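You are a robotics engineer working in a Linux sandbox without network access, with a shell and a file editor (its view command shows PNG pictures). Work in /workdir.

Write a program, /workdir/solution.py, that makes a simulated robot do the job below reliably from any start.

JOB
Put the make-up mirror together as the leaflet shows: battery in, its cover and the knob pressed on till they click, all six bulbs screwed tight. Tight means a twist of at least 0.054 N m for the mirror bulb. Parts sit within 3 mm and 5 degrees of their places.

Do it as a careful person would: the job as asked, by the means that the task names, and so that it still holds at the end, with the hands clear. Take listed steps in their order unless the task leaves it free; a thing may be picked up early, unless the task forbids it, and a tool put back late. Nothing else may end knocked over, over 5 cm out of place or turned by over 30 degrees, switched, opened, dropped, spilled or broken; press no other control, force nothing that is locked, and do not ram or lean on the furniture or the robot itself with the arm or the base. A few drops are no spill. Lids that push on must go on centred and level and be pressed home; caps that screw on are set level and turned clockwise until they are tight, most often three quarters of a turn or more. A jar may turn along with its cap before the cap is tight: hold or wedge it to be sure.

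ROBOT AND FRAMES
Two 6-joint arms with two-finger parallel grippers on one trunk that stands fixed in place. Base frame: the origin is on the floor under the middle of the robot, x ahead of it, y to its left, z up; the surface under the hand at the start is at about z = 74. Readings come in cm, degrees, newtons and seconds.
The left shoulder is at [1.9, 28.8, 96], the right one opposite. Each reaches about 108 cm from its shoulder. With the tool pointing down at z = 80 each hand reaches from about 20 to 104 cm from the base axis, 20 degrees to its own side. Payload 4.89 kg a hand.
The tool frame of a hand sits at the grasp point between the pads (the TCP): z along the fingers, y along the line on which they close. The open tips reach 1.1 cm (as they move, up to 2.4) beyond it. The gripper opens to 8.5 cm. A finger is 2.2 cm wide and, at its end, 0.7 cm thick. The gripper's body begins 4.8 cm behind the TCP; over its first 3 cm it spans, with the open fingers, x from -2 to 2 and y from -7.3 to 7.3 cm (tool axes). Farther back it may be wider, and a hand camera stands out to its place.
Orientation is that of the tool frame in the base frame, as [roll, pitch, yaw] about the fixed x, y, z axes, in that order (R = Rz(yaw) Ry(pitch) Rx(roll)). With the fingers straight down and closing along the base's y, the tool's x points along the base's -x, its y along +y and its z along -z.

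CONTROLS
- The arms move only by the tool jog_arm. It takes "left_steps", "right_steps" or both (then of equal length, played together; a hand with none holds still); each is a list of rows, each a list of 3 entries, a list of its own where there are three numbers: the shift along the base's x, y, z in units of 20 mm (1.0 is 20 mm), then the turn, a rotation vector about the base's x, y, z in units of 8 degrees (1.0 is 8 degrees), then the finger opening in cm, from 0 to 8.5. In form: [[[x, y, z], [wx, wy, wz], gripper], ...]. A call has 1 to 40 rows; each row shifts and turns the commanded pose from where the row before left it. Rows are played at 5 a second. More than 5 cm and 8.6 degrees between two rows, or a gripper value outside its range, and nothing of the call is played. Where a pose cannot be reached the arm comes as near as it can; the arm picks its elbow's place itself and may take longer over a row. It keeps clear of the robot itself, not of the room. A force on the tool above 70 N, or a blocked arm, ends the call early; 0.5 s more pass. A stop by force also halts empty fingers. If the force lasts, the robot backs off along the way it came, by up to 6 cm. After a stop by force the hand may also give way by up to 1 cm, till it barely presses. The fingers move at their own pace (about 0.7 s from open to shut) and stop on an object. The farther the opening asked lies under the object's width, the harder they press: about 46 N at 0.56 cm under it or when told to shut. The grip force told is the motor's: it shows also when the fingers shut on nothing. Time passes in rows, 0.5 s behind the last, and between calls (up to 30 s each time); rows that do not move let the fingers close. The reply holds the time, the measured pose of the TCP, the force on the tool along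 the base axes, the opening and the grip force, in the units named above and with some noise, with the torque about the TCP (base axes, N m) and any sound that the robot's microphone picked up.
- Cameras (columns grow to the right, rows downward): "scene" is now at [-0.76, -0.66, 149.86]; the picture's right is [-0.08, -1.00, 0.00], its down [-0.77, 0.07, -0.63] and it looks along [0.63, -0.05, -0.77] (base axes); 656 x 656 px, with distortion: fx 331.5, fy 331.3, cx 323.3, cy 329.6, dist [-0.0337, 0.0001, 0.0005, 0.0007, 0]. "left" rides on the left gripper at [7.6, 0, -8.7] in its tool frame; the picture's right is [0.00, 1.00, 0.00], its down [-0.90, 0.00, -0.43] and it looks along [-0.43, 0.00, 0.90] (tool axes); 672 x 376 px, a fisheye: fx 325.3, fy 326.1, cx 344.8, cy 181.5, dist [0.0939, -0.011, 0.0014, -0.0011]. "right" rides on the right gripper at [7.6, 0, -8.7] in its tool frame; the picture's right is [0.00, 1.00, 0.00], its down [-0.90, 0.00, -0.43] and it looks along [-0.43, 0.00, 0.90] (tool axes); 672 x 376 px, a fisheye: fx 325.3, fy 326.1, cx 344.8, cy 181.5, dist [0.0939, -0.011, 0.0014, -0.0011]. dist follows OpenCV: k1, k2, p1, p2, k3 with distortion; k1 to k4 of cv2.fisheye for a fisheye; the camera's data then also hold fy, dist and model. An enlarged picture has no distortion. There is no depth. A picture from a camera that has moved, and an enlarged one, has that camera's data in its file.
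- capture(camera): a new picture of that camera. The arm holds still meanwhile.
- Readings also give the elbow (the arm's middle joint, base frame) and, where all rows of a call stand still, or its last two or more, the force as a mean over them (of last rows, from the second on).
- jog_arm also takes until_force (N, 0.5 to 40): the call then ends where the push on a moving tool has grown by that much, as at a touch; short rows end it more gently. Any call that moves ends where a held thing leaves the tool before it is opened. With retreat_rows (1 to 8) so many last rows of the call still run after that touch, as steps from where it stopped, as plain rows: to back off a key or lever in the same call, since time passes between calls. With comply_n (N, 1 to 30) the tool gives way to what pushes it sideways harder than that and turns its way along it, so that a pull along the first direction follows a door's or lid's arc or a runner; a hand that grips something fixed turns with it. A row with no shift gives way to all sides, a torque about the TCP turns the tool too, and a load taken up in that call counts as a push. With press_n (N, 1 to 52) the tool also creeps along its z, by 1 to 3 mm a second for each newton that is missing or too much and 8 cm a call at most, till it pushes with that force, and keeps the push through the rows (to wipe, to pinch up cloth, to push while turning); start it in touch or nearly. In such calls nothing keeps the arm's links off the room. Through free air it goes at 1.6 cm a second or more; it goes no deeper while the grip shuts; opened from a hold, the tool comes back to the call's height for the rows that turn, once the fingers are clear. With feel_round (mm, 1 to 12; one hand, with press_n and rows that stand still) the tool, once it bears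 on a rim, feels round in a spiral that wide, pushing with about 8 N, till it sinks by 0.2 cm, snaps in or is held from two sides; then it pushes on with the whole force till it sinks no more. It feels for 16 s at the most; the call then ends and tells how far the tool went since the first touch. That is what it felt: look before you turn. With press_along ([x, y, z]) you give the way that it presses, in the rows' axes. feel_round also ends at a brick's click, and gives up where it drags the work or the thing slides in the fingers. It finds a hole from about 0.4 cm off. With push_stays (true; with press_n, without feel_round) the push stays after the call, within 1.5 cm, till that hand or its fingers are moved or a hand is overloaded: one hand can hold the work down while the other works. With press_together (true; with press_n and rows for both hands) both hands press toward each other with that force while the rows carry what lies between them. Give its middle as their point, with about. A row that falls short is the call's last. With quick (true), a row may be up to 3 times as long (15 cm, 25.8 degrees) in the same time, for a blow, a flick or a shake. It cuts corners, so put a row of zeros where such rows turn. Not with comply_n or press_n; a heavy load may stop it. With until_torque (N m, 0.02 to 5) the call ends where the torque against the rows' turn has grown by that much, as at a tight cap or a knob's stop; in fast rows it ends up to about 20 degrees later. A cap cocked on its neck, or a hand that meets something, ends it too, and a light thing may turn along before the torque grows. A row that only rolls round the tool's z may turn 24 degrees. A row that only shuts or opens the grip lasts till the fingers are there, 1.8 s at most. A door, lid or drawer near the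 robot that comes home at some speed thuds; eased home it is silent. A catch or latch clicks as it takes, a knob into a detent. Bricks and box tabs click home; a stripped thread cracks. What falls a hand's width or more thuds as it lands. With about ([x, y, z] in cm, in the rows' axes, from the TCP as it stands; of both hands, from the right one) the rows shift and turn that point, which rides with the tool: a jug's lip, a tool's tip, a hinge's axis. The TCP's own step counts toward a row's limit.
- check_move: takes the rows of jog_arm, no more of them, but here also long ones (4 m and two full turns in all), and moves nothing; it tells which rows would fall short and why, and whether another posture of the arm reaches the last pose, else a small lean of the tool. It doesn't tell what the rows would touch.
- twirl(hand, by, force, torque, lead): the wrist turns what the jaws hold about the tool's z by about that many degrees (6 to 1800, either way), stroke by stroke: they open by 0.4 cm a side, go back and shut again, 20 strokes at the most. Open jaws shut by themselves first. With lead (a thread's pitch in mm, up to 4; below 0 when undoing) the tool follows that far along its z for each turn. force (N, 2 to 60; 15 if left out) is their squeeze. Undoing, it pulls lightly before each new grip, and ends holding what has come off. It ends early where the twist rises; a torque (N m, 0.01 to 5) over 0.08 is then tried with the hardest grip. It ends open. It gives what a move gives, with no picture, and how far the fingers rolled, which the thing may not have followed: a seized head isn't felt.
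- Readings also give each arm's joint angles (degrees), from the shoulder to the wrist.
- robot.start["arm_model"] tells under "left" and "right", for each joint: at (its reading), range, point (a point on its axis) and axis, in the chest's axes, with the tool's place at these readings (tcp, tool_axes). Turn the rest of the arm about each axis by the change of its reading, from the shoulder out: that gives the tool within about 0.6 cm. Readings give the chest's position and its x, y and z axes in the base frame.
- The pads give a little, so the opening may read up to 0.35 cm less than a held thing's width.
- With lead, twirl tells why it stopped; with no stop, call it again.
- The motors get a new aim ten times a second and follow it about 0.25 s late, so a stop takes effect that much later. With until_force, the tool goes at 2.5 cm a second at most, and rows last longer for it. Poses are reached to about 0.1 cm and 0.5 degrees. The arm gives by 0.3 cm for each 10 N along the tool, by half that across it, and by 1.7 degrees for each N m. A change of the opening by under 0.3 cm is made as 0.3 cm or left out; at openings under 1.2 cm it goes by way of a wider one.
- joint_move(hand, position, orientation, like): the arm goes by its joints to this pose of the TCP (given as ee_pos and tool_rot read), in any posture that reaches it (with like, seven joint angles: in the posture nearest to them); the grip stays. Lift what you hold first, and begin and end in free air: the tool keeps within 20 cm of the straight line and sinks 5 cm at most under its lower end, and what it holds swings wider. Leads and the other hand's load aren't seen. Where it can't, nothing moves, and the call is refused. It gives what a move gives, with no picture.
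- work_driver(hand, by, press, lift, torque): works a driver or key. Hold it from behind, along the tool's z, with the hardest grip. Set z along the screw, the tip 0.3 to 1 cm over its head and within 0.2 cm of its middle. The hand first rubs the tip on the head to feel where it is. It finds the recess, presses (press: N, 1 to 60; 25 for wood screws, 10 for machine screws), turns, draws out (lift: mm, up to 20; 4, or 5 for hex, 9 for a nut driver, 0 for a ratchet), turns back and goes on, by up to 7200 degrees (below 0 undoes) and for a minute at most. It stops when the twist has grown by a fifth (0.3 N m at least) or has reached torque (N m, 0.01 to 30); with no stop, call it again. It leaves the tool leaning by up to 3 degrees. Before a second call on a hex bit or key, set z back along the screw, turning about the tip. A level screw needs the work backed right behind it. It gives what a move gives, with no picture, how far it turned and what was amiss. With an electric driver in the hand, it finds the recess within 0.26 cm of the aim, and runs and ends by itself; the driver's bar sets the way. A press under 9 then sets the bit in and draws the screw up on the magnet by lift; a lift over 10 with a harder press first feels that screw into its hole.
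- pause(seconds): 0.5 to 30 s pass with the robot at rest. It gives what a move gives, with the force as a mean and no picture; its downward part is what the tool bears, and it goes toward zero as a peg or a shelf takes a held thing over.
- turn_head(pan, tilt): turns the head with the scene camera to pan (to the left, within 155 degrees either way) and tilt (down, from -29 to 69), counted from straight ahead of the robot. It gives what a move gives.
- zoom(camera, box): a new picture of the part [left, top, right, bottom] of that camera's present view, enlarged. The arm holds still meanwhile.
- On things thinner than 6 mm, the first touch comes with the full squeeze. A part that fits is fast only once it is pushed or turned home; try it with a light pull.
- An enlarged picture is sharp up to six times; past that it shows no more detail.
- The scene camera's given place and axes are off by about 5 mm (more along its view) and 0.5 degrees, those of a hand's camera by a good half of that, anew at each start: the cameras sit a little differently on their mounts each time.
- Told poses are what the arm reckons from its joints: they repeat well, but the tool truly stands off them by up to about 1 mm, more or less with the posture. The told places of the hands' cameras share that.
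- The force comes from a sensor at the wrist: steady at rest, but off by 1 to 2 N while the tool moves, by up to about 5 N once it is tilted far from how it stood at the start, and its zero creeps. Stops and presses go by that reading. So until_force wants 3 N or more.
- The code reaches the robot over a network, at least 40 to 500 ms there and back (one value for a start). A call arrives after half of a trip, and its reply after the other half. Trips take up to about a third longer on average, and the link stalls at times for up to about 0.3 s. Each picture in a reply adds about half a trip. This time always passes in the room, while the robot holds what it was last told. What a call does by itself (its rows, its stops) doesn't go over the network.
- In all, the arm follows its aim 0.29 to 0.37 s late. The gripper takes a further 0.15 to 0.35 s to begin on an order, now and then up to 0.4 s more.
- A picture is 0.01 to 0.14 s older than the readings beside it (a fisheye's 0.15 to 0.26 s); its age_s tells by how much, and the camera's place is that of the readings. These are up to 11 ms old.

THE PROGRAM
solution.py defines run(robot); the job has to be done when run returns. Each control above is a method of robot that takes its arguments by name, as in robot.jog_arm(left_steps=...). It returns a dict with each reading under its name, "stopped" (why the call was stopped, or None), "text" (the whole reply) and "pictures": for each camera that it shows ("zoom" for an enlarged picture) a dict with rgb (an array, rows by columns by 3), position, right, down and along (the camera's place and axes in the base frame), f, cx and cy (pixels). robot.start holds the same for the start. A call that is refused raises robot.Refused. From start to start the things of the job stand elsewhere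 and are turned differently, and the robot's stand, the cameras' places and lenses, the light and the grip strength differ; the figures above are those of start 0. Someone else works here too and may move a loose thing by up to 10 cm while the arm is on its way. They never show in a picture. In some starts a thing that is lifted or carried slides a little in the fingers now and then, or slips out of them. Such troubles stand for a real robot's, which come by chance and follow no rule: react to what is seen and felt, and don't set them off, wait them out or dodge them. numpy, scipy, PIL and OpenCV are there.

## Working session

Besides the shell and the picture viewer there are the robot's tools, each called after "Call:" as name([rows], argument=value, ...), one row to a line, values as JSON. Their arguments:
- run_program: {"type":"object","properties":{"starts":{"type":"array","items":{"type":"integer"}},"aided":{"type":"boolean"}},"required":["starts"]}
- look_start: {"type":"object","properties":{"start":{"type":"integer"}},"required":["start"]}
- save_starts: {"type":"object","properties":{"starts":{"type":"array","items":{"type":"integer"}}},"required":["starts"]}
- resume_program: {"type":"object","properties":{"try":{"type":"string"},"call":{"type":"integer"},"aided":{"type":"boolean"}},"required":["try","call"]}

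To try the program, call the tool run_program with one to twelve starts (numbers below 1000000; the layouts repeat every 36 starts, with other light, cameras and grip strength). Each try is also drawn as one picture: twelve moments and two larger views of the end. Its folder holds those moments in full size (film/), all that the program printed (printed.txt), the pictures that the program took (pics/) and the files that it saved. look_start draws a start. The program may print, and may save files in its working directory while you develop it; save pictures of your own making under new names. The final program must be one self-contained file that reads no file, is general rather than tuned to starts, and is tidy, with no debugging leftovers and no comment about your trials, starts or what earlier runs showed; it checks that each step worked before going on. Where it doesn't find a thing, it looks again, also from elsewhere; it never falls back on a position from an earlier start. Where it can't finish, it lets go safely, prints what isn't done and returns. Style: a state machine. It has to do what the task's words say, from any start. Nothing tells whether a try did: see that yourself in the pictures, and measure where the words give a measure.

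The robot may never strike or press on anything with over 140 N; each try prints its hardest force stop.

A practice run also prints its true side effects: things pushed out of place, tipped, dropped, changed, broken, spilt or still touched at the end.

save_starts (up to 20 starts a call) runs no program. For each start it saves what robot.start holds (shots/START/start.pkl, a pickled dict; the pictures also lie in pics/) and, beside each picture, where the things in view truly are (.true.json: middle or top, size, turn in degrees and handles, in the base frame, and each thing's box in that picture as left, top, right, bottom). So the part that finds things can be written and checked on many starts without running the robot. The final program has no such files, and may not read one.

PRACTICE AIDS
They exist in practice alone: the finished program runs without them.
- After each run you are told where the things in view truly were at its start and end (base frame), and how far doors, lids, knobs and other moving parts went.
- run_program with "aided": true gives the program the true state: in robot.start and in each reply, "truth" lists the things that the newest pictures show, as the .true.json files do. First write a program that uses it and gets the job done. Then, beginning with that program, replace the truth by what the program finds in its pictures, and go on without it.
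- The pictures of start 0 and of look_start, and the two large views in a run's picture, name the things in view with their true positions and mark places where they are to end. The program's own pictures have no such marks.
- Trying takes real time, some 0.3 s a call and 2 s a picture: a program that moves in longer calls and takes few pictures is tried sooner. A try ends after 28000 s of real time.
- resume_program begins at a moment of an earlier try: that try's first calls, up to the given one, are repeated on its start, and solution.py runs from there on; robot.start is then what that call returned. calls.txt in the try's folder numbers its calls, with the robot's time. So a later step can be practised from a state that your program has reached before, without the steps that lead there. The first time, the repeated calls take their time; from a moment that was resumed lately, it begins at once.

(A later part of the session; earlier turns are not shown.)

Call:
run_program(starts=[3046,3047,3048,3049,3050,3051,3052,3053,3054,3055,3056,3057])

```text
start 3046: the program ran to its end; ended at 1986 s after 662 calls; force stops 0; side effects: none; picture: runs/048_start3046/film.png
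truly, at the start (base frame, cm): mirror battery middle [38.3, 39.1, 75.8], turned 88.0 degrees; mirror frame middle [45.0, 82.5, 78.7], turned -90.0 degrees; battery cover middle [60.7, 31.6, 76.0], turned 92.0 degrees; dimmer knob middle [31.5, 52.4, 75.6], turned -47.0 degrees; mirror bulb middle [39.0, 63.9, 76.5], turned 96.0 degrees; mirror bulb middle [54.9, 11.3, 75.7], turned -114.0 degrees; mirror bulb middle [48.0, 31.3, 76.5], turned 21.0 degrees; mirror bulb middle [64.5, 50.6, 75.7], turned 0.0 degrees; mirror bulb middle [45.4, 20.7, 75.7], turned -3.0 degrees; mirror bulb middle [53.5, 31.8, 76.5], turned 119.0 degrees
truly, at the end (base frame, cm): mirror frame middle [50.8, 57.8, 91.4], turned -114.0 degrees; battery cover middle [47.3, 63.6, 77.7], turned 66.0 degrees; dimmer knob middle [43.2, 54.5, 77.5], turned -82.0 degrees; mirror bulb middle [44.9, 52.0, 87.0], turned 66.0 degrees; mirror bulb middle [51.1, 65.9, 87.0], turned -112.0 degrees; mirror bulb middle [50.9, 66.0, 94.8], turned 66.0 degrees; mirror bulb middle [44.6, 52.2, 102.6], turned -113.0 degrees; mirror bulb middle [50.7, 66.1, 102.6], turned 65.0 degrees; mirror bulb middle [44.8, 52.1, 94.8], turned -113.0 degrees
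stand_bulbs: the left hand was stopped on its way: stopped in row 12 (left hand): the held thing left the tool; the commanded pose is now the measured one
recover: the bulb is no longer held
stand_bulbs: the bulb is not where it was
The mirror is put together.

start 3047: the program ran to its end; ended at 1975 s after 622 calls; force stops 0; side effects: none; picture: runs/048_start3047/film.png
truly, at the start (base frame, cm): mirror battery middle [35.5, 47.4, 75.8], turned 95.0 degrees; mirror frame middle [45.0, 82.5, 78.7], turned -90.0 degrees; battery cover middle [39.9, 27.9, 76.0], turned -10.0 degrees; dimmer knob middle [34.8, 65.2, 75.6], turned -69.0 degrees; mirror bulb middle [50.0, 44.5, 76.5], turned -92.0 degrees; mirror bulb middle [53.5, 25.1, 76.5], turned -104.0 degrees; mirror bulb middle [33.1, 20.8, 75.7], turned -21.0 degrees; mirror bulb middle [64.6, 33.2, 75.7], turned 41.0 degrees; mirror bulb middle [63.5, 25.2, 75.7], turned 80.0 degrees; mirror bulb middle [53.0, 31.6, 76.5], turned 144.0 degrees; mirror foot middle [49.5, 58.0, 77.4], turned -90.0 degrees; mirror parts board middle [45.5, 59.0, 76.0], turned -90.0 degrees; mirror leaflet middle [75.5, 59.0, 87.3], turned -90.0 degrees
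truly, at the end (base frame, cm): mirror frame middle [50.5, 57.4, 91.4], turned -114.0 degrees; battery cover middle [47.1, 63.3, 77.7], turned 66.0 degrees; dimmer knob middle [43.0, 54.2, 77.5], turned -123.0 degrees; mirror bulb middle [44.6, 51.7, 87.0], turned 62.0 degrees; mirror bulb middle [50.7, 65.7, 94.8], turned 61.0 degrees; mirror bulb middle [50.9, 65.6, 87.0], turned 64.0 degrees; mirror bulb middle [44.3, 51.9, 102.6], turned -117.0 degrees; mirror bulb middle [44.5, 51.8, 94.8], turned -114.0 degrees; mirror bulb middle [50.6, 65.8, 102.6], turned -115.0 degrees
stand_bulbs: the bulb lies differently from what was planned for
stand_bulbs: the bulb lies differently from what was planned for
The mirror is put together.

start 3048: the program ran to its end; ended at 1881 s after 646 calls; force stops 0; side effects: none; picture: runs/048_start3048/film.png
truly, at the start (base frame, cm): mirror battery middle [28.6, -2.1, 75.8], turned 79.0 degrees; mirror frame middle [40.0, 42.5, 78.7], turned -90.0 degrees; battery cover middle [28.6, -15.9, 76.0], turned 69.0 degrees; dimmer knob middle [33.2, 19.5, 75.6], turned -50.0 degrees; mirror bulb middle [25.7, 17.2, 76.5], turned 141.0 degrees; mirror bulb middle [52.5, -10.6, 76.5], turned -155.0 degrees; mirror bulb middle [37.6, -15.1, 76.5], turned -98.0 degrees; mirror bulb middle [57.2, 22.0, 76.0], turned 28.0 degrees; mirror bulb middle [48.1, -11.0, 76.5], turned -9.0 degrees; mirror bulb middle [54.7, -18.1, 75.7], turned -149.0 degrees; mirror leaflet middle [70.5, 19.0, 87.3], turned -90.0 degrees; mirror foot middle [44.5, 18.0, 77.4], turned -90.0 degrees; mirror parts board middle [40.5, 19.0, 76.0], turned -90.0 degrees
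truly, at the end (base frame, cm): mirror frame middle [50.1, 17.9, 91.4], turned -80.0 degrees; battery cover middle [43.9, 20.9, 77.7], turned 101.0 degrees; dimmer knob middle [45.7, 11.0, 77.5], turned -50.0 degrees; mirror bulb middle [48.5, 9.9, 87.0], turned -79.0 degrees; mirror bulb middle [48.1, 9.8, 102.6], turned -78.0 degrees; mirror bulb middle [45.4, 24.8, 102.6], turned -93.0 degrees; mirror bulb middle [45.8, 24.9, 87.0], turned -80.0 degrees; mirror bulb middle [45.6, 24.8, 94.8], turned -80.0 degrees; mirror bulb middle [48.3, 9.9, 94.8], turned -80.0 degrees
stand_bulbs: the bulb is not where it was
The mirror is put together.

start 3049: the program ran to its end; ended at 1633 s after 570 calls; force stops 0; side effects: none; picture: runs/048_start3049/film.png
truly, at the start (base frame, cm): mirror battery middle [57.9, 13.6, 75.8], turned -75.0 degrees; mirror frame middle [93.7, 30.0, 78.7], turned -135.0 degrees; battery cover middle [52.5, 3.2, 76.0], turned -99.0 degrees; dimmer knob middle [60.0, 0.3, 75.6], turned 125.0 degrees; mirror bulb middle [66.9, 12.2, 76.5], turned -144.0 degrees; mirror bulb middle [56.5, -20.0, 75.7], turned 14.0 degrees; mirror bulb middle [49.9, -8.5, 76.5], turned 164.0 degrees; mirror bulb middle [85.0, -1.4, 76.5], turned -68.0 degrees; mirror bulb middle [66.3, -19.2, 76.5], turned 65.0 degrees; mirror bulb middle [63.0, -26.1, 75.7], turned 139.0 degrees; mirror leaflet middle [99.4, -7.7, 87.3], turned -137.0 degrees; mirror foot middle [79.6, 9.5, 77.4], turned -135.0 degrees
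truly, at the end (base frame, cm): mirror frame middle [81.4, 7.8, 91.4], turned -135.0 degrees; battery cover middle [80.3, 14.5, 77.7], turned -134.0 degrees; dimmer knob middle [73.2, 7.4, 77.5], turned 131.0 degrees; mirror bulb middle [84.6, 15.3, 87.0], turned -86.0 degrees; mirror bulb middle [73.7, 4.8, 102.6], turned 43.0 degrees; mirror bulb middle [84.5, 15.5, 94.8], turned -136.0 degrees; mirror bulb middle [74.0, 4.5, 87.0], turned 45.0 degrees; mirror bulb middle [84.4, 15.6, 102.6], turned -135.0 degrees; mirror bulb middle [73.8, 4.7, 94.8], turned 48.0 degrees
The mirror is put together.

start 3050: the program ran to its end; ended at 1640 s after 595 calls; force stops 0; side effects: none; picture: runs/048_start3050/film.png
truly, at the start (base frame, cm): mirror battery middle [73.5, 19.7, 75.8], turned 142.0 degrees; mirror frame middle [93.7, 30.0, 78.7], turned -135.0 degrees; battery cover middle [49.0, -4.9, 76.0], turned 6.0 degrees; dimmer knob middle [50.9, 7.3, 75.6], turned -33.0 degrees; mirror bulb middle [63.7, -0.7, 76.5], turned 71.0 degrees; mirror bulb middle [55.1, -28.5, 75.5], turned 64.0 degrees; mirror bulb middle [58.7, -8.6, 76.5], turned -127.0 degrees; mirror bulb middle [79.3, -6.1, 76.5], turned 106.0 degrees; mirror bulb middle [60.4, -14.3, 76.3], turned 168.0 degrees; mirror bulb middle [69.0, -17.0, 76.5], turned 84.0 degrees; mirror parts board middle [77.4, 13.1, 76.0], turned -135.0 degrees; mirror foot middle [79.6, 9.5, 77.4], turned -135.0 degrees
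truly, at the end (base frame, cm): mirror frame middle [81.4, 7.7, 91.4], turned -135.0 degrees; battery cover middle [80.3, 14.4, 77.7], turned 45.0 degrees; dimmer knob middle [73.3, 7.4, 77.5], turned -29.0 degrees; mirror bulb middle [73.9, 4.4, 87.0], turned 43.0 degrees; mirror bulb middle [84.5, 15.3, 94.8], turned 45.0 degrees; mirror bulb middle [84.6, 15.2, 87.0], turned 45.0 degrees; mirror bulb middle [73.8, 4.6, 94.8], turned 46.0 degrees; mirror bulb middle [73.6, 4.7, 102.6], turned 45.0 degrees; mirror bulb middle [84.3, 15.5, 102.6], turned -132.0 degrees
stand_bulbs: the bulb is not where it was
The mirror is put together.

start 3051: the program ran to its end; ended at 1595 s after 548 calls; force stops 0; side effects: none; picture: runs/048_start3051/film.png
truly, at the start (base frame, cm): mirror battery middle [65.7, -4.0, 75.8], turned 111.0 degrees; mirror frame middle [97.2, 19.4, 78.7], turned -135.0 degrees; battery cover middle [44.8, -14.8, 75.8], turned 35.0 degrees; dimmer knob middle [81.8, 21.8, 75.6], turned -148.0 degrees; mirror bulb middle [75.8, 10.1, 76.5], turned 5.0 degrees; mirror bulb middle [80.1, -32.6, 75.5], turned -173.0 degrees; mirror bulb middle [54.9, -17.9, 76.5], turned 168.0 degrees; mirror bulb middle [76.0, -20.6, 76.5], turned -35.0 degrees; mirror bulb middle [58.2, -26.9, 75.7], turned 152.0 degrees; mirror bulb middle [65.2, -32.7, 76.5], turned -15.0 degrees; mirror parts board middle [81.0, 2.5, 76.0], turned -135.0 degrees; mirror foot middle [83.1, -1.1, 77.4], turned -135.0 degrees
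truly, at the end (base frame, cm): mirror frame middle [85.0, -2.8, 91.4], turned -135.0 degrees; battery cover middle [83.8, 3.9, 77.7], turned 46.0 degrees; dimmer knob middle [76.8, -3.2, 77.5], turned -164.0 degrees; mirror bulb middle [87.9, 5.0, 102.6], turned 49.0 degrees; mirror bulb middle [77.3, -5.9, 94.8], turned -137.0 degrees; mirror bulb middle [88.2, 4.7, 87.0], turned -132.0 degrees; mirror bulb middle [77.2, -5.8, 102.6], turned -134.0 degrees; mirror bulb middle [77.5, -6.1, 87.0], turned -132.0 degrees; mirror bulb middle [88.0, 4.9, 94.8], turned -129.0 degrees
The mirror is put together.

start 3052: the program ran to its end; ended at 1732 s after 610 calls; force stops 0; side effects: none; picture: runs/048_start3052/film.png
truly, at the start (base frame, cm): mirror battery middle [27.4, 2.2, 75.8], turned -168.0 degrees; mirror frame middle [40.0, 42.5, 78.7], turned -90.0 degrees; battery cover middle [27.2, -6.8, 76.0], turned 3.0 degrees; dimmer knob middle [27.0, 9.0, 75.6], turned 163.0 degrees; mirror bulb middle [36.4, -1.8, 76.5], turned 54.0 degrees; mirror bulb middle [36.2, -19.5, 75.7], turned -31.0 degrees; mirror bulb middle [28.0, -18.0, 75.7], turned -145.0 degrees; mirror bulb middle [48.1, 3.1, 76.7], turned -173.0 degrees; mirror bulb middle [53.9, -28.1, 75.7], turned -50.0 degrees; mirror bulb middle [46.7, -7.9, 76.5], turned 173.0 degrees; mirror leaflet middle [70.8, 25.3, 87.3], turned -96.0 degrees; mirror foot middle [44.5, 18.0, 77.4], turned -90.0 degrees; mirror parts board middle [40.5, 19.0, 76.0], turned -90.0 degrees
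truly, at the end (base frame, cm): mirror frame middle [50.2, 17.7, 91.4], turned -80.0 degrees; battery cover middle [44.1, 20.8, 77.7], turned 100.0 degrees; dimmer knob middle [45.8, 10.9, 77.5], turned -177.0 degrees; mirror bulb middle [46.0, 24.7, 87.0], turned 97.0 degrees; mirror bulb middle [48.6, 9.7, 87.0], turned -80.0 degrees; mirror bulb middle [45.8, 24.6, 94.8], turned 102.0 degrees; mirror bulb middle [48.2, 9.6, 102.6], turned -79.0 degrees; mirror bulb middle [45.6, 24.6, 102.6], turned 98.0 degrees; mirror bulb middle [48.4, 9.7, 94.8], turned -79.0 degrees
The mirror is put together.

start 3053: the program ran to its end; ended at 3664 s after 1479 calls; force stops 0; side effects: none; picture: runs/048_start3053/film.png
truly, at the start (base frame, cm): mirror battery middle [33.8, -9.8, 75.7], turned 3.0 degrees; mirror frame middle [50.0, 42.5, 78.7], turned -90.0 degrees; battery cover middle [41.2, -19.6, 75.7], turned 19.0 degrees; dimmer knob middle [39.9, 37.2, 75.6], turned -41.0 degrees; mirror bulb middle [48.5, 3.7, 76.5], turned 85.0 degrees; mirror bulb middle [47.7, -12.3, 76.5], turned -19.0 degrees; mirror bulb middle [74.6, -18.5, 75.5], turned 167.0 degrees; mirror bulb middle [65.4, 8.2, 76.5], turned -102.0 degrees; mirror bulb middle [65.5, -6.2, 76.5], turned -110.0 degrees; mirror bulb middle [54.5, -1.6, 76.5], turned 75.0 degrees; mirror leaflet middle [80.5, 19.0, 87.3], turned -90.0 degrees; mirror foot middle [54.5, 18.0, 77.4], turned -90.0 degrees; mirror parts board middle [50.5, 19.0, 76.0], turned -90.0 degrees
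truly, at the end (base frame, cm): mirror frame middle [57.1, 18.0, 91.4], turned -90.0 degrees; battery cover middle [51.6, 22.0, 77.7], turned 90.0 degrees; dimmer knob middle [51.6, 12.0, 77.5], turned -98.0 degrees; mirror bulb middle [56.2, 22.9, 78.1], turned 156.0 degrees; mirror bulb middle [54.1, 10.4, 87.0], turned -91.0 degrees; mirror bulb middle [53.7, 25.6, 102.6], turned 90.0 degrees; mirror bulb middle [53.9, 10.4, 94.8], turned -90.0 degrees; mirror bulb middle [54.1, 25.6, 87.0], turned 92.0 degrees; mirror bulb middle [53.9, 25.6, 94.8], turned -92.0 degrees
screw_bulbs: the bulb did not stay in its place
screw_bulbs: the bulb is not where it was
screw_bulbs: the bulb lies differently: the fingers met something
screw_bulbs: a bulb was not found
screw_bulbs: a bulb was not found
screw_bulbs: the bulb lies differently: the fingers met something
screw_bulbs: the bulb cannot be reached
screw_bulbs: a bulb was not found
screw_bulbs: the bulb cannot be reached
screw_bulbs: a bulb was not found
screw_bulbs: a bulb was not found
screw_bulbs: a bulb was not found
screw_bulbs: the bulb cannot be reached
screw_bulbs: a bulb was not found
screw_bulbs: a bulb was not found
screw_bulbs: a bulb was not found
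screw_bulbs: the bulb cannot be reached
screw_bulbs: a bulb was not found
screw_bulbs: a bulb was not found
screw_bulbs: the bulb cannot be reached
screw_bulbs: the bulb cannot be reached
screw_bulbs: the bulb cannot be reached
screw_bulbs: the bulb cannot be reached
screw_bulbs: the bulb cannot be reached
screw_bulbs: a bulb was not found
screw_bulbs: the bulb cannot be reached
screw_bulbs: a bulb was not found
screw_bulbs: a bulb was not found
screw_bulbs: a bulb was not found
screw_bulbs: a bulb was not found
Not done: bulb 6

start 3054: the program ran to its end; ended at 1700 s after 577 calls; force stops 0; side effects: none; picture: runs/048_start3054/film.png
truly, at the start (base frame, cm): mirror battery middle [35.1, 3.1, 75.8], turned -137.0 degrees; mirror frame middle [50.0, 42.5, 78.7], turned -90.0 degrees; battery cover middle [45.6, -19.6, 75.7], turned 99.0 degrees; dimmer knob middle [42.9, 11.6, 75.6], turned 116.0 degrees; mirror bulb middle [37.7, 21.7, 76.5], turned 125.0 degrees; mirror bulb middle [55.8, -9.2, 76.5], turned 106.0 degrees; mirror bulb middle [41.3, -8.4, 76.5], turned -61.0 degrees; mirror bulb middle [66.3, 25.7, 76.5], turned 1.0 degrees; mirror bulb middle [63.8, -15.4, 76.5], turned 124.0 degrees; mirror bulb middle [58.6, -26.1, 75.5], turned 78.0 degrees; mirror foot middle [54.5, 18.0, 77.4], turned -90.0 degrees; mirror parts board middle [50.5, 19.0, 76.0], turned -90.0 degrees; mirror leaflet middle [80.5, 19.0, 87.3], turned -90.0 degrees
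truly, at the end (base frame, cm): mirror frame middle [57.1, 18.0, 91.4], turned -90.0 degrees; battery cover middle [51.5, 22.0, 77.7], turned 90.0 degrees; dimmer knob middle [51.5, 12.0, 77.5], turned 125.0 degrees; mirror bulb middle [53.8, 25.6, 102.6], turned -90.0 degrees; mirror bulb middle [54.1, 10.4, 87.0], turned -94.0 degrees; mirror bulb middle [54.1, 25.6, 87.0], turned -89.0 degrees; mirror bulb middle [53.9, 25.6, 94.8], turned -96.0 degrees; mirror bulb middle [53.8, 10.4, 102.6], turned 90.0 degrees; mirror bulb middle [54.0, 10.4, 94.8], turned -90.0 degrees
stand_bulbs: the bulb is not where it was
The mirror is put together.

start 3055: the program ran to its end; ended at 1804 s after 652 calls; force stops 0; side effects: none; picture: runs/048_start3055/film.png
truly, at the start (base frame, cm): mirror battery middle [83.8, 18.4, 75.8], turned 59.0 degrees; mirror frame middle [107.8, 30.0, 78.7], turned -135.0 degrees; battery cover middle [67.1, -3.9, 76.0], turned -171.0 degrees; dimmer knob middle [75.2, 18.7, 75.6], turned -134.0 degrees; mirror bulb middle [75.3, 2.3, 76.5], turned 129.0 degrees; mirror bulb middle [62.1, 1.6, 76.5], turned -92.0 degrees; mirror bulb middle [71.8, -15.6, 76.5], turned 64.0 degrees; mirror bulb middle [82.3, -8.8, 76.5], turned -62.0 degrees; mirror bulb middle [77.7, -19.3, 76.6], turned -127.0 degrees; mirror bulb middle [90.0, -25.1, 75.7], turned 107.0 degrees; mirror parts board middle [91.6, 13.1, 76.0], turned -135.0 degrees; mirror foot middle [93.7, 9.5, 77.4], turned -135.0 degrees
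truly, at the end (base frame, cm): mirror frame middle [95.6, 7.7, 91.4], turned -135.0 degrees; battery cover middle [94.5, 14.5, 77.7], turned -135.0 degrees; dimmer knob middle [87.4, 7.4, 77.5], turned -129.0 degrees; mirror bulb middle [98.8, 15.2, 87.0], turned 45.0 degrees; mirror bulb middle [88.1, 4.5, 87.0], turned 46.0 degrees; mirror bulb middle [88.0, 4.6, 94.8], turned 45.0 degrees; mirror bulb middle [98.7, 15.4, 94.8], turned -136.0 degrees; mirror bulb middle [87.8, 4.7, 102.6], turned 48.0 degrees; mirror bulb middle [98.6, 15.5, 102.6], turned -135.0 degrees
raise_frame: the frame lies differently from what was planned for
The mirror is put together.

start 3056: the program ran to its end; ended at 1771 s after 612 calls; force stops 0; side effects: none; picture: runs/048_start3056/film.png
truly, at the start (base frame, cm): mirror battery middle [43.0, 43.1, 75.8], turned -8.0 degrees; mirror frame middle [45.0, 82.5, 78.7], turned -90.0 degrees; battery cover middle [34.0, 23.7, 76.0], turned -97.0 degrees; dimmer knob middle [34.0, 66.9, 75.6], turned 10.0 degrees; mirror bulb middle [35.0, 49.2, 76.5], turned -8.0 degrees; mirror bulb middle [48.4, 30.3, 76.5], turned -104.0 degrees; mirror bulb middle [38.0, 18.9, 75.7], turned -145.0 degrees; mirror bulb middle [62.7, 43.6, 75.7], turned -75.0 degrees; mirror bulb middle [56.0, 35.0, 77.8], turned -90.0 degrees; mirror bulb middle [58.5, 30.5, 76.5], turned 67.0 degrees; mirror foot middle [49.5, 58.0, 77.4], turned -90.0 degrees; mirror parts board middle [45.5, 59.0, 76.0], turned -90.0 degrees; mirror leaflet middle [75.7, 58.5, 87.3], turned -90.0 degrees
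truly, at the end (base frame, cm): mirror frame middle [50.8, 57.5, 91.4], turned -114.0 degrees; battery cover middle [47.4, 63.4, 77.7], turned -114.0 degrees; dimmer knob middle [43.3, 54.3, 77.5], turned -43.0 degrees; mirror bulb middle [50.8, 65.8, 102.6], turned -113.0 degrees; mirror bulb middle [51.2, 65.7, 87.0], turned 59.0 degrees; mirror bulb middle [51.0, 65.8, 94.8], turned -133.0 degrees; mirror bulb middle [44.6, 51.9, 102.6], turned 64.0 degrees; mirror bulb middle [44.8, 51.9, 94.8], turned 64.0 degrees; mirror bulb middle [45.0, 51.8, 87.0], turned 62.0 degrees
stand_bulbs: the bulb lies differently from what was planned for
The mirror is put together.

start 3057: the program ran to its end; ended at 1896 s after 603 calls; force stops 0; side effects: none; picture: runs/048_start3057/film.png
truly, at the start (base frame, cm): mirror battery middle [35.4, 31.1, 75.8], turned -114.0 degrees; mirror frame middle [45.0, 77.5, 78.7], turned -90.0 degrees; battery cover middle [33.2, 16.4, 75.8], turned 37.0 degrees; dimmer knob middle [39.6, 54.8, 75.6], turned -120.0 degrees; mirror bulb middle [49.3, 39.4, 76.5], turned 128.0 degrees; mirror bulb middle [56.4, 26.3, 76.5], turned -87.0 degrees; mirror bulb middle [43.7, 16.3, 75.7], turned 121.0 degrees; mirror bulb middle [60.7, 48.5, 76.5], turned 153.0 degrees; mirror bulb middle [63.0, 25.1, 75.7], turned 91.0 degrees; mirror bulb middle [41.4, 24.9, 76.5], turned 50.0 degrees; mirror foot middle [49.5, 53.0, 77.4], turned -90.0 degrees; mirror parts board middle [45.5, 54.0, 76.0], turned -90.0 degrees; mirror leaflet middle [75.8, 52.0, 87.3], turned -91.0 degrees
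truly, at the end (base frame, cm): mirror frame middle [51.9, 52.9, 91.4], turned -117.0 degrees; battery cover middle [48.8, 58.9, 77.7], turned 63.0 degrees; dimmer knob middle [44.2, 50.0, 77.5], turned -158.0 degrees; mirror bulb middle [52.3, 61.2, 102.6], turned 60.0 degrees; mirror bulb middle [52.5, 61.1, 94.8], turned 60.0 degrees; mirror bulb middle [45.8, 47.5, 87.0], turned -19.0 degrees; mirror bulb middle [45.4, 47.6, 102.6], turned 62.0 degrees; mirror bulb middle [45.6, 47.5, 94.8], turned -117.0 degrees; mirror bulb middle [52.7, 61.0, 87.0], turned 61.0 degrees
The mirror is put together.
```

```bash
cd /workdir; cmp solution.py dev/final_v5.py && echo same; ls runs/048_start3053/film; awk '{printf "%s:%s:%s\n", $1,$2,$4}' runs/048_start3053/calls.txt | grep -n twirl | awk -F: '{print $2":"$3}' | tr '\n' ' '
```

```text
same
00_0s.png
01_77s.png
02_181s.png
03_354s.png
04_685s.png
05_951s.png
06_1182s.png
07_1636s.png
08_2256s.png
09_2787s.png
10_3263s.png
11_3664s.png
295:726.2 345:842.1 347:855.1 350:869.8 352:882.9 355:897.3 358:917.8 360:932.0 403:1025.8 406:1040.3 408:1053.8 411:1068.5 414:1083.4 417:1105.2 419:1121.3 466:1218.0 469:1232.4 471:1245.4 475:1261.1 479:1276.5 482:1296.6 484:1310.6 593:1559.8 595:1573.4 597:1587.0 599:1600.2 603:1615.9 606:1636.2 608:1651.1 730:1917.5 732:1931.0 735:1945.7 739:1961.4 743:1977.1 746:1998.2 748:2012.8 
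```

View /workdir/runs/048_start3053/film.png

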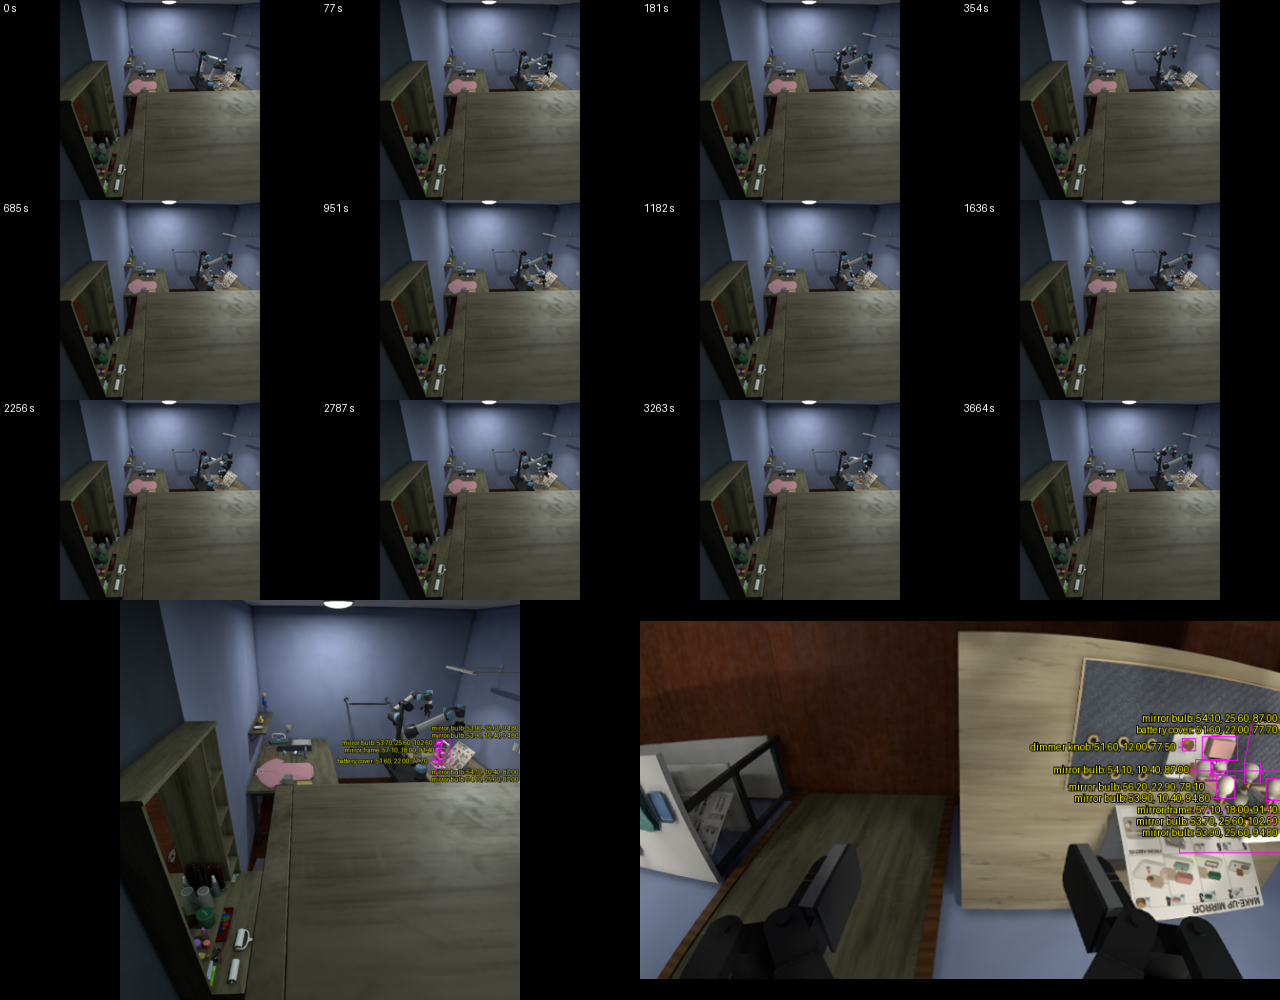

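View /workdir/runs/048_start3052/film.png

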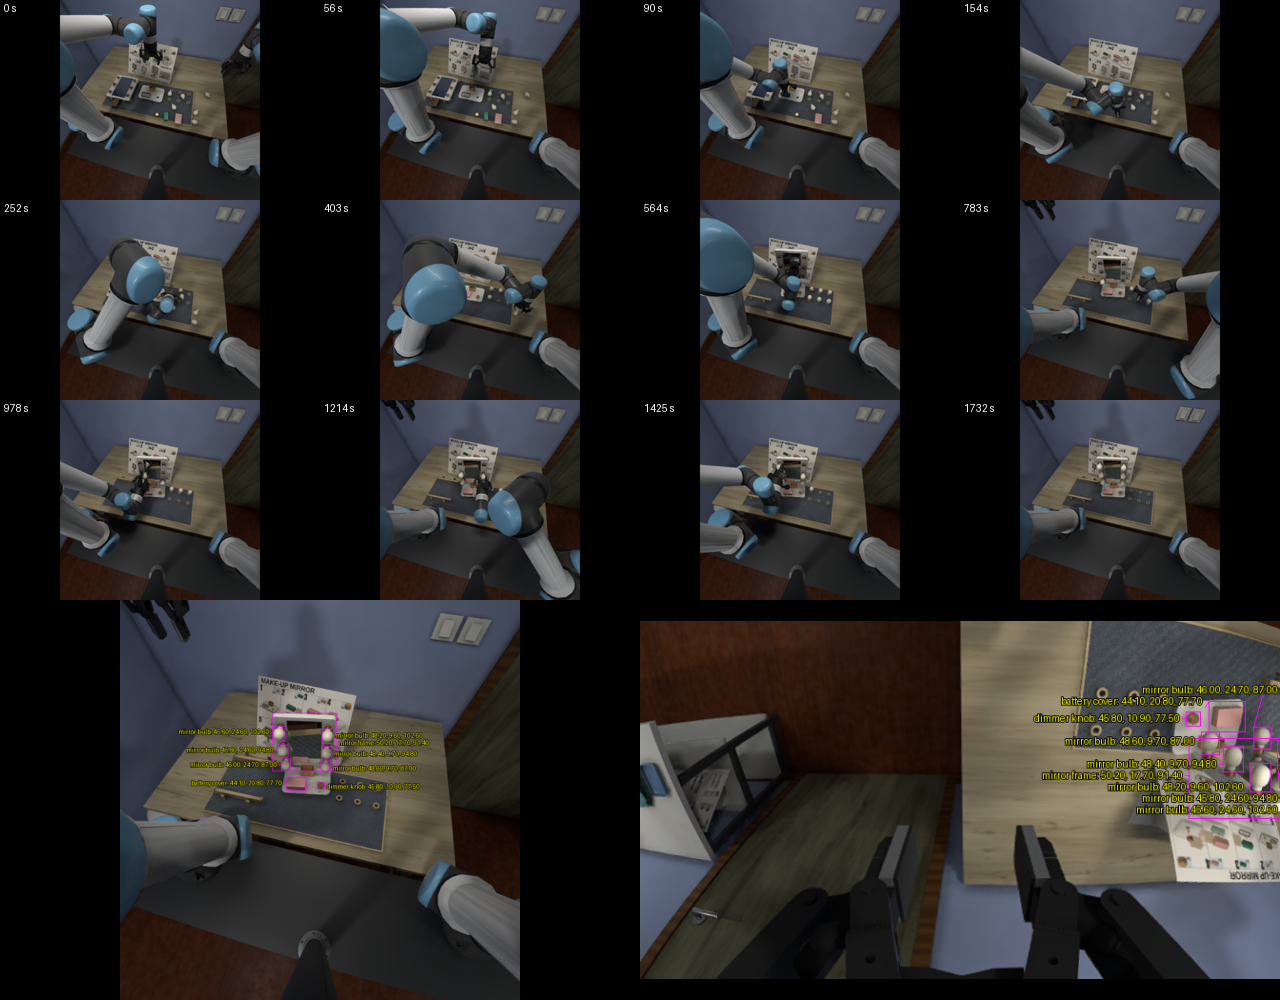

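```bash
cd /workdir; sed -n 262,312p runs/048_start3053/calls.txt | awk '{printf "%s:%s:%s ", $1,$2,$4}'; echo; ls runs/048_start3053/pics | grep png | sed -n 55,85p | tr '\n' ' '
```

```text
262:667.2:capture 263:667.5:zoom 264:670.1:jog_arm 265:671.3:jog_arm 266:672.5:jog_arm 267:673.7:jog_arm 268:675.1:jog_arm 269:677.9:jog_arm 270:685.3:jog_arm 271:686.5:jog_arm 272:687.9:jog_arm 273:689.1:jog_arm 274:690.5:jog_arm 275:691.6:jog_arm 276:693.1:jog_arm 277:694.2:jog_arm 278:695.6:jog_arm 279:696.8:jog_arm 280:698.2:jog_arm 281:699.4:jog_arm 282:700.8:jog_arm 283:702.0:jog_arm 284:703.4:jog_arm 285:703.6:capture 286:704.0:zoom 287:706.1:jog_arm 288:708.1:jog_arm 289:710.7:jog_arm 290:718.9:jog_arm 291:719.0:capture 292:719.3:zoom 293:721.1:jog_arm 294:723.3:jog_arm 295:726.2:twirl 296:728.4:jog_arm 297:731.1:jog_arm 298:731.3:capture 299:731.5:zoom 300:732.1:zoom 301:742.4:jog_arm 302:743.8:jog_arm 303:746.0:jog_arm 304:746.2:capture 305:750.8:jog_arm 306:751.0:capture 307:751.4:zoom 308:755.6:jog_arm 309:755.7:capture 310:756.1:zoom 311:761.8:jog_arm 312:762.0:capture 
1037_zoom.png 1038_zoom.png 1040_left.png 1042_left.png 1043_zoom.png 1045_left.png 1046_zoom.png 1048_left.png 1049_zoom.png 1051_left.png 1053_left.png 1056_right.png 1057_zoom.png 1060_left.png 1062_left.png 1063_zoom.png 1064_zoom.png 1066_left.png 1067_zoom.png 1068_zoom.png 1070_left.png 1071_zoom.png 1073_left.png 1074_zoom.png 1076_left.png 1077_zoom.png 1079_left.png 1081_left.png 1082_zoom.png 1083_zoom.png 1085_left.png 
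```

```bash
cd /workdir; ls runs/048_start3053/pics | grep png | sort -n | awk -F_ '$1>290 && $1<375' | tr '\n' ' '; cat > /tmp/p.py <<'E'
import cv2,glob,numpy as np,os,sys
fs=sorted(glob.glob('/workdir/runs/048_start3053/pics/*.png'),key=lambda f:int(os.path.basename(f).split('_')[0]))
# pictures are numbered in order; find those of calls 262..300
calls=[l.split() for l in open('/workdir/runs/048_start3053/calls.txt') if l.split()[-1] in('capture','zoom')]
fs=[f for f in fs if not os.path.basename(f).startswith('000')]
print(len(fs),len(calls))
sel=[(c[0],f) for c,f in zip(calls,fs) if 248<=int(c[0])<=300]
print([(c,os.path.basename(f)) for c,f in sel])
ims=[]
for c,f in sel:
    a=cv2.imread(f); a=cv2.resize(a,(int(a.shape[1]*300/a.shape[0]),300)); cv2.putText(a,c,(4,16),0,.6,(0,255,255),2); ims.append(a)
rows=[];cur=[]
for a in ims:
    if sum(i.shape[1] for i in cur)+a.shape[1]>1700: rows.append(cur);cur=[]
    cur.append(a)
rows.append(cur)
cv2.imwrite('/tmp/o.png',np.vstack([np.pad(np.hstack(r),((0,0),(0,1700-sum(i.shape[1] for i in r)),(0,0))) for r in rows]))
E
python /tmp/p.py
```

```text
295_left.png 299_zoom.png 309_left.png 310_zoom.png 333_left.png 334_zoom.png 339_left.png 340_zoom.png 347_left.png 348_zoom.png 349_zoom.png 353_left.png 355_left.png 356_zoom.png 358_left.png 359_zoom.png 362_left.png 363_zoom.png 366_zoom.png 642 642
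[('249', '295_left.png'), ('253', '299_zoom.png'), ('262', '309_left.png'), ('263', '310_zoom.png'), ('285', '333_left.png'), ('286', '334_zoom.png'), ('291', '339_left.png'), ('292', '340_zoom.png'), ('298', '347_left.png'), ('299', '348_zoom.png'), ('300', '349_zoom.png')]
```

View /tmp/o.png

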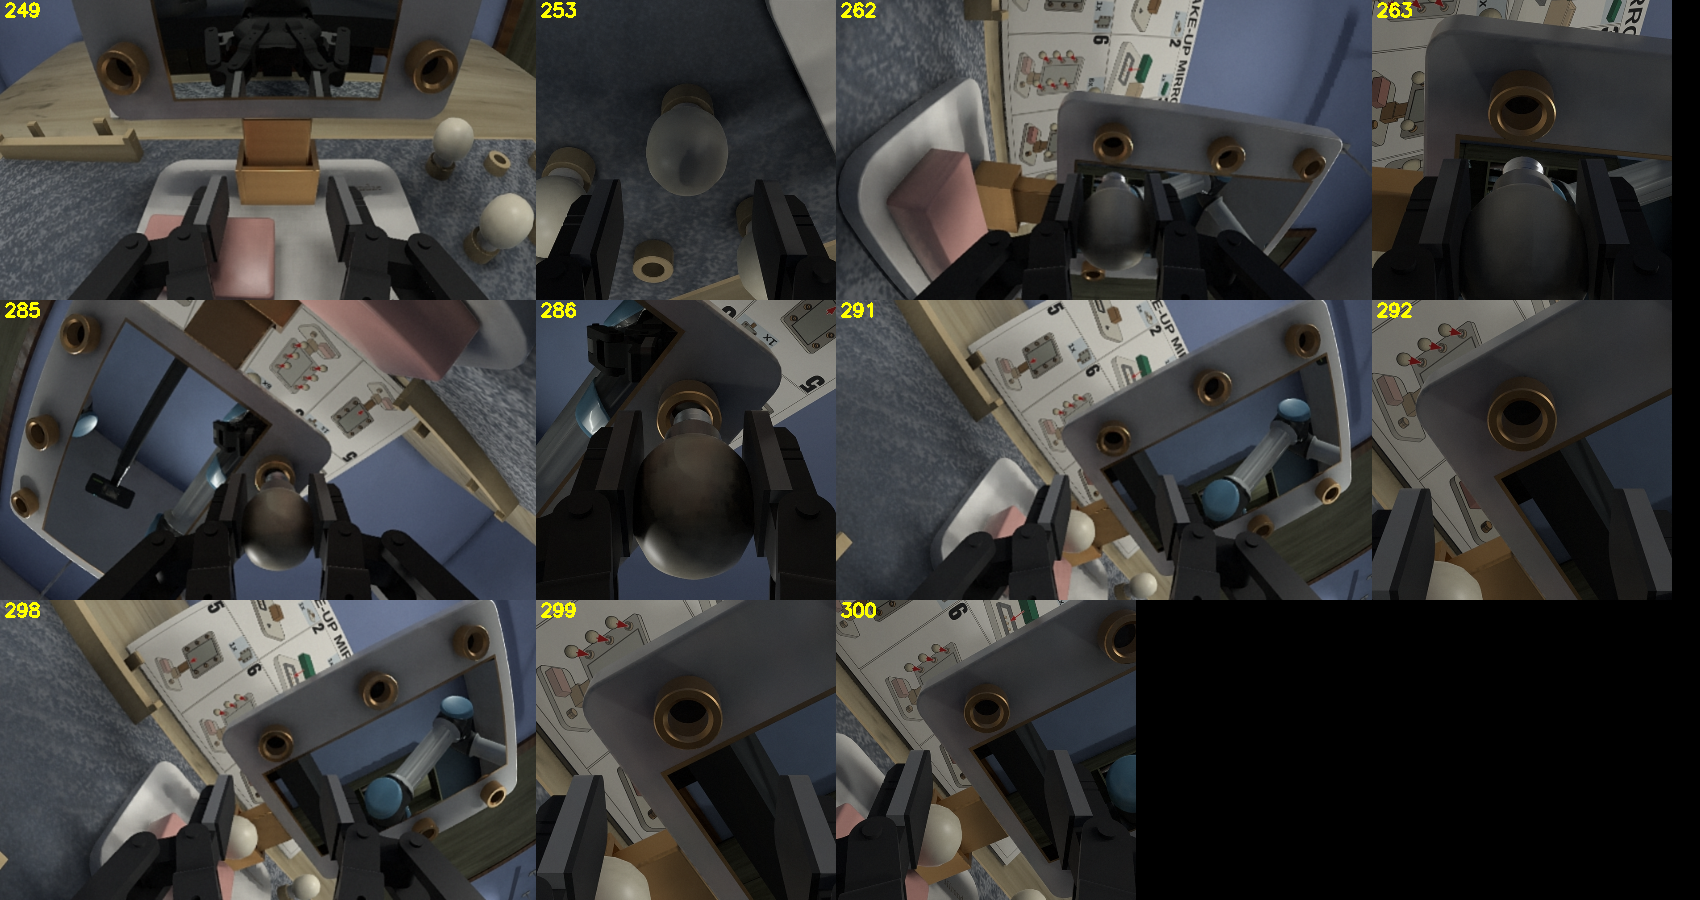

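```bash
cd /workdir; echo "thread starts: $(cat runs/0[34]*/notes.txt | grep -c ' turned ')"; for f in runs/0[34]*/notes.txt; do awk -v f=$f '/ in /{a=$0} / turned /{t=$0; p=""} / pull /{p=p" "$5} / socket /{s=$0} /followed/{print f; print "   ",substr(a,1,60); print "   ",substr(t,1,60); print "    pulls",p; print "   ",substr(s,1,90); print "   ",substr($0,1,40); w=1} w&&/twirled|SETBACK| in /{print "    then:",substr($0,1,90); w=0}' $f; done | cut -c1-130 | tail -90; grep -n "def calibrate" -A30 dev/src/d*.py | cut -d- -f3- | head -40
```

```text
thread starts: 98
runs/041_start1994/notes.txt
    1396 c509 in 0.61 0.66 False 0.73 |bul err [0.09 0.10 -0.04]
    1405 c511 turned 0.84 None 0.62 [] |bul err [0.30 -0.02 -0.1
    pulls  -0.22 -0.20 -0.20 -0.11 -0.05 -0.05 0.09
    1422 c527 socket 4 0.70 [0.22 -0.10 0.06 0.24 0.41 0.02] |fra err [0.06 0.09 -0.06] tilt 9
    1422 c527 followed -0.77
    then: 1441 c535 in 0.64 0.66 False 0.24 |bul err [0.07 0.14 0.01] tilt 90/90 |fra err [-0.19 0.1
runs/041_start1994/notes.txt
    1441 c535 in 0.64 0.66 False 0.24 |bul err [0.07 0.14 0.01] 
    1449 c537 turned 0.86 None 0.27 [] |bul err [-0.03 0.05 -0.2
    pulls  -0.05 0.02 0.18 0.04 0.12 0.08 0.19
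    1467 c553 socket 4 0.69 [0.10 -0.10 0.02 0.00 0.17 -0.20] |fra err [0.05 0.03 -0.08] tilt 
    1467 c553 followed -0.44
    then: 1484 c563 TEXT stopped in row 11 (left hand): the force on the tool changed by as much as 
runs/046_start3023/notes.txt
    720 c292 turned 0.52 stopped in row 28 (left hand): the arm 
    720 c292 turned 0.52 stopped in row 28 (left hand): the arm 
    pulls  -1.24 -1.62 -1.32 -0.97 -1.23 -1.39 -1.24
    739 c308 socket 0 0.79 [-0.04 0.15 -0.06 0.22 0.13 -0.23] #78
    739 c308 followed -0.63
    then: 755 c316 TEXT stopped in row 10 (left hand): the force on the tool changed by as much as w
runs/047_start114/notes.txt
    1415 c517 in 0.64 0.66 False 0.25
    1420 c519 turned 0.76 None 0.71 []
    pulls  -0.54 0.04 -0.14 -0.22 -0.10 -0.23 0.06
    1437 c535 socket 4 0.77 [0.51 0.02 0.01 -0.27 1.24 -0.33] #103
    1437 c535 followed -0.88
    then: 1452 c545 TEXT stopped in row 11 (left hand): the force on the tool changed by as much as 
dev/src/d_see.py:331:def calibrate(views, things, blockers):
    """Finds how a hand camera sits on its mount from views of things that stand level and still."""
    def unpack(values):
        for view in views:
            view.correct(mount_error(values[:6]))
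        return [stepped(thing.pose, step) for thing, step in zip(things, values[6:].reshape(-1, 6))]

    def others(thing):
        return [(other.pose, SHAPE[other.kind]) for other in blockers if other is not thing]

    doubt = np.array([0.35, 0.35, 0.35, 0.4, 0.4, 0.4] + [1, 1, 0, 0, 0, 2] * len(things))
    values = np.zeros(len(doubt))
    unpack(values)
    pairs = list(product(views, range(len(things))))
    seen = [fit([view], SHAPE[things[i].kind], things[i].pose, (0.6, 0.6, 0.4, 0, 0, 1), others(things[i]))[0]
            for view, i in pairs]
    for reach in (0.12, 0.2, 0.12, 0.1):
        lines = [Outline(view, SHAPE[things[i].kind], pose, others(things[i]), 600)
                 for (view, i), pose in zip(pairs, seen)]
        terms = [edge_terms(line, reach) for line in lines]

        def residuals(trial):
            poses = unpack(trial)
            return np.concatenate([((view.project(moved(poses[i], line.points)) - found) * line.normals).sum(1)
                                   * weight for (view, i), line, (found, weight) in zip(pairs, lines, terms)])

        values = rigid_fit(residuals, doubt, rigid_fit(residuals, doubt, values))
        poses = unpack(values)
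        seen = [poses[i] for _, i in pairs]
    support = sum(line.agreement(pose[None], 0.04)[0] for line, pose in zip(lines, seen))
    return mount_error(values[:6]), poses, support / (sum(len(line.points) for line in lines) + 10)
```

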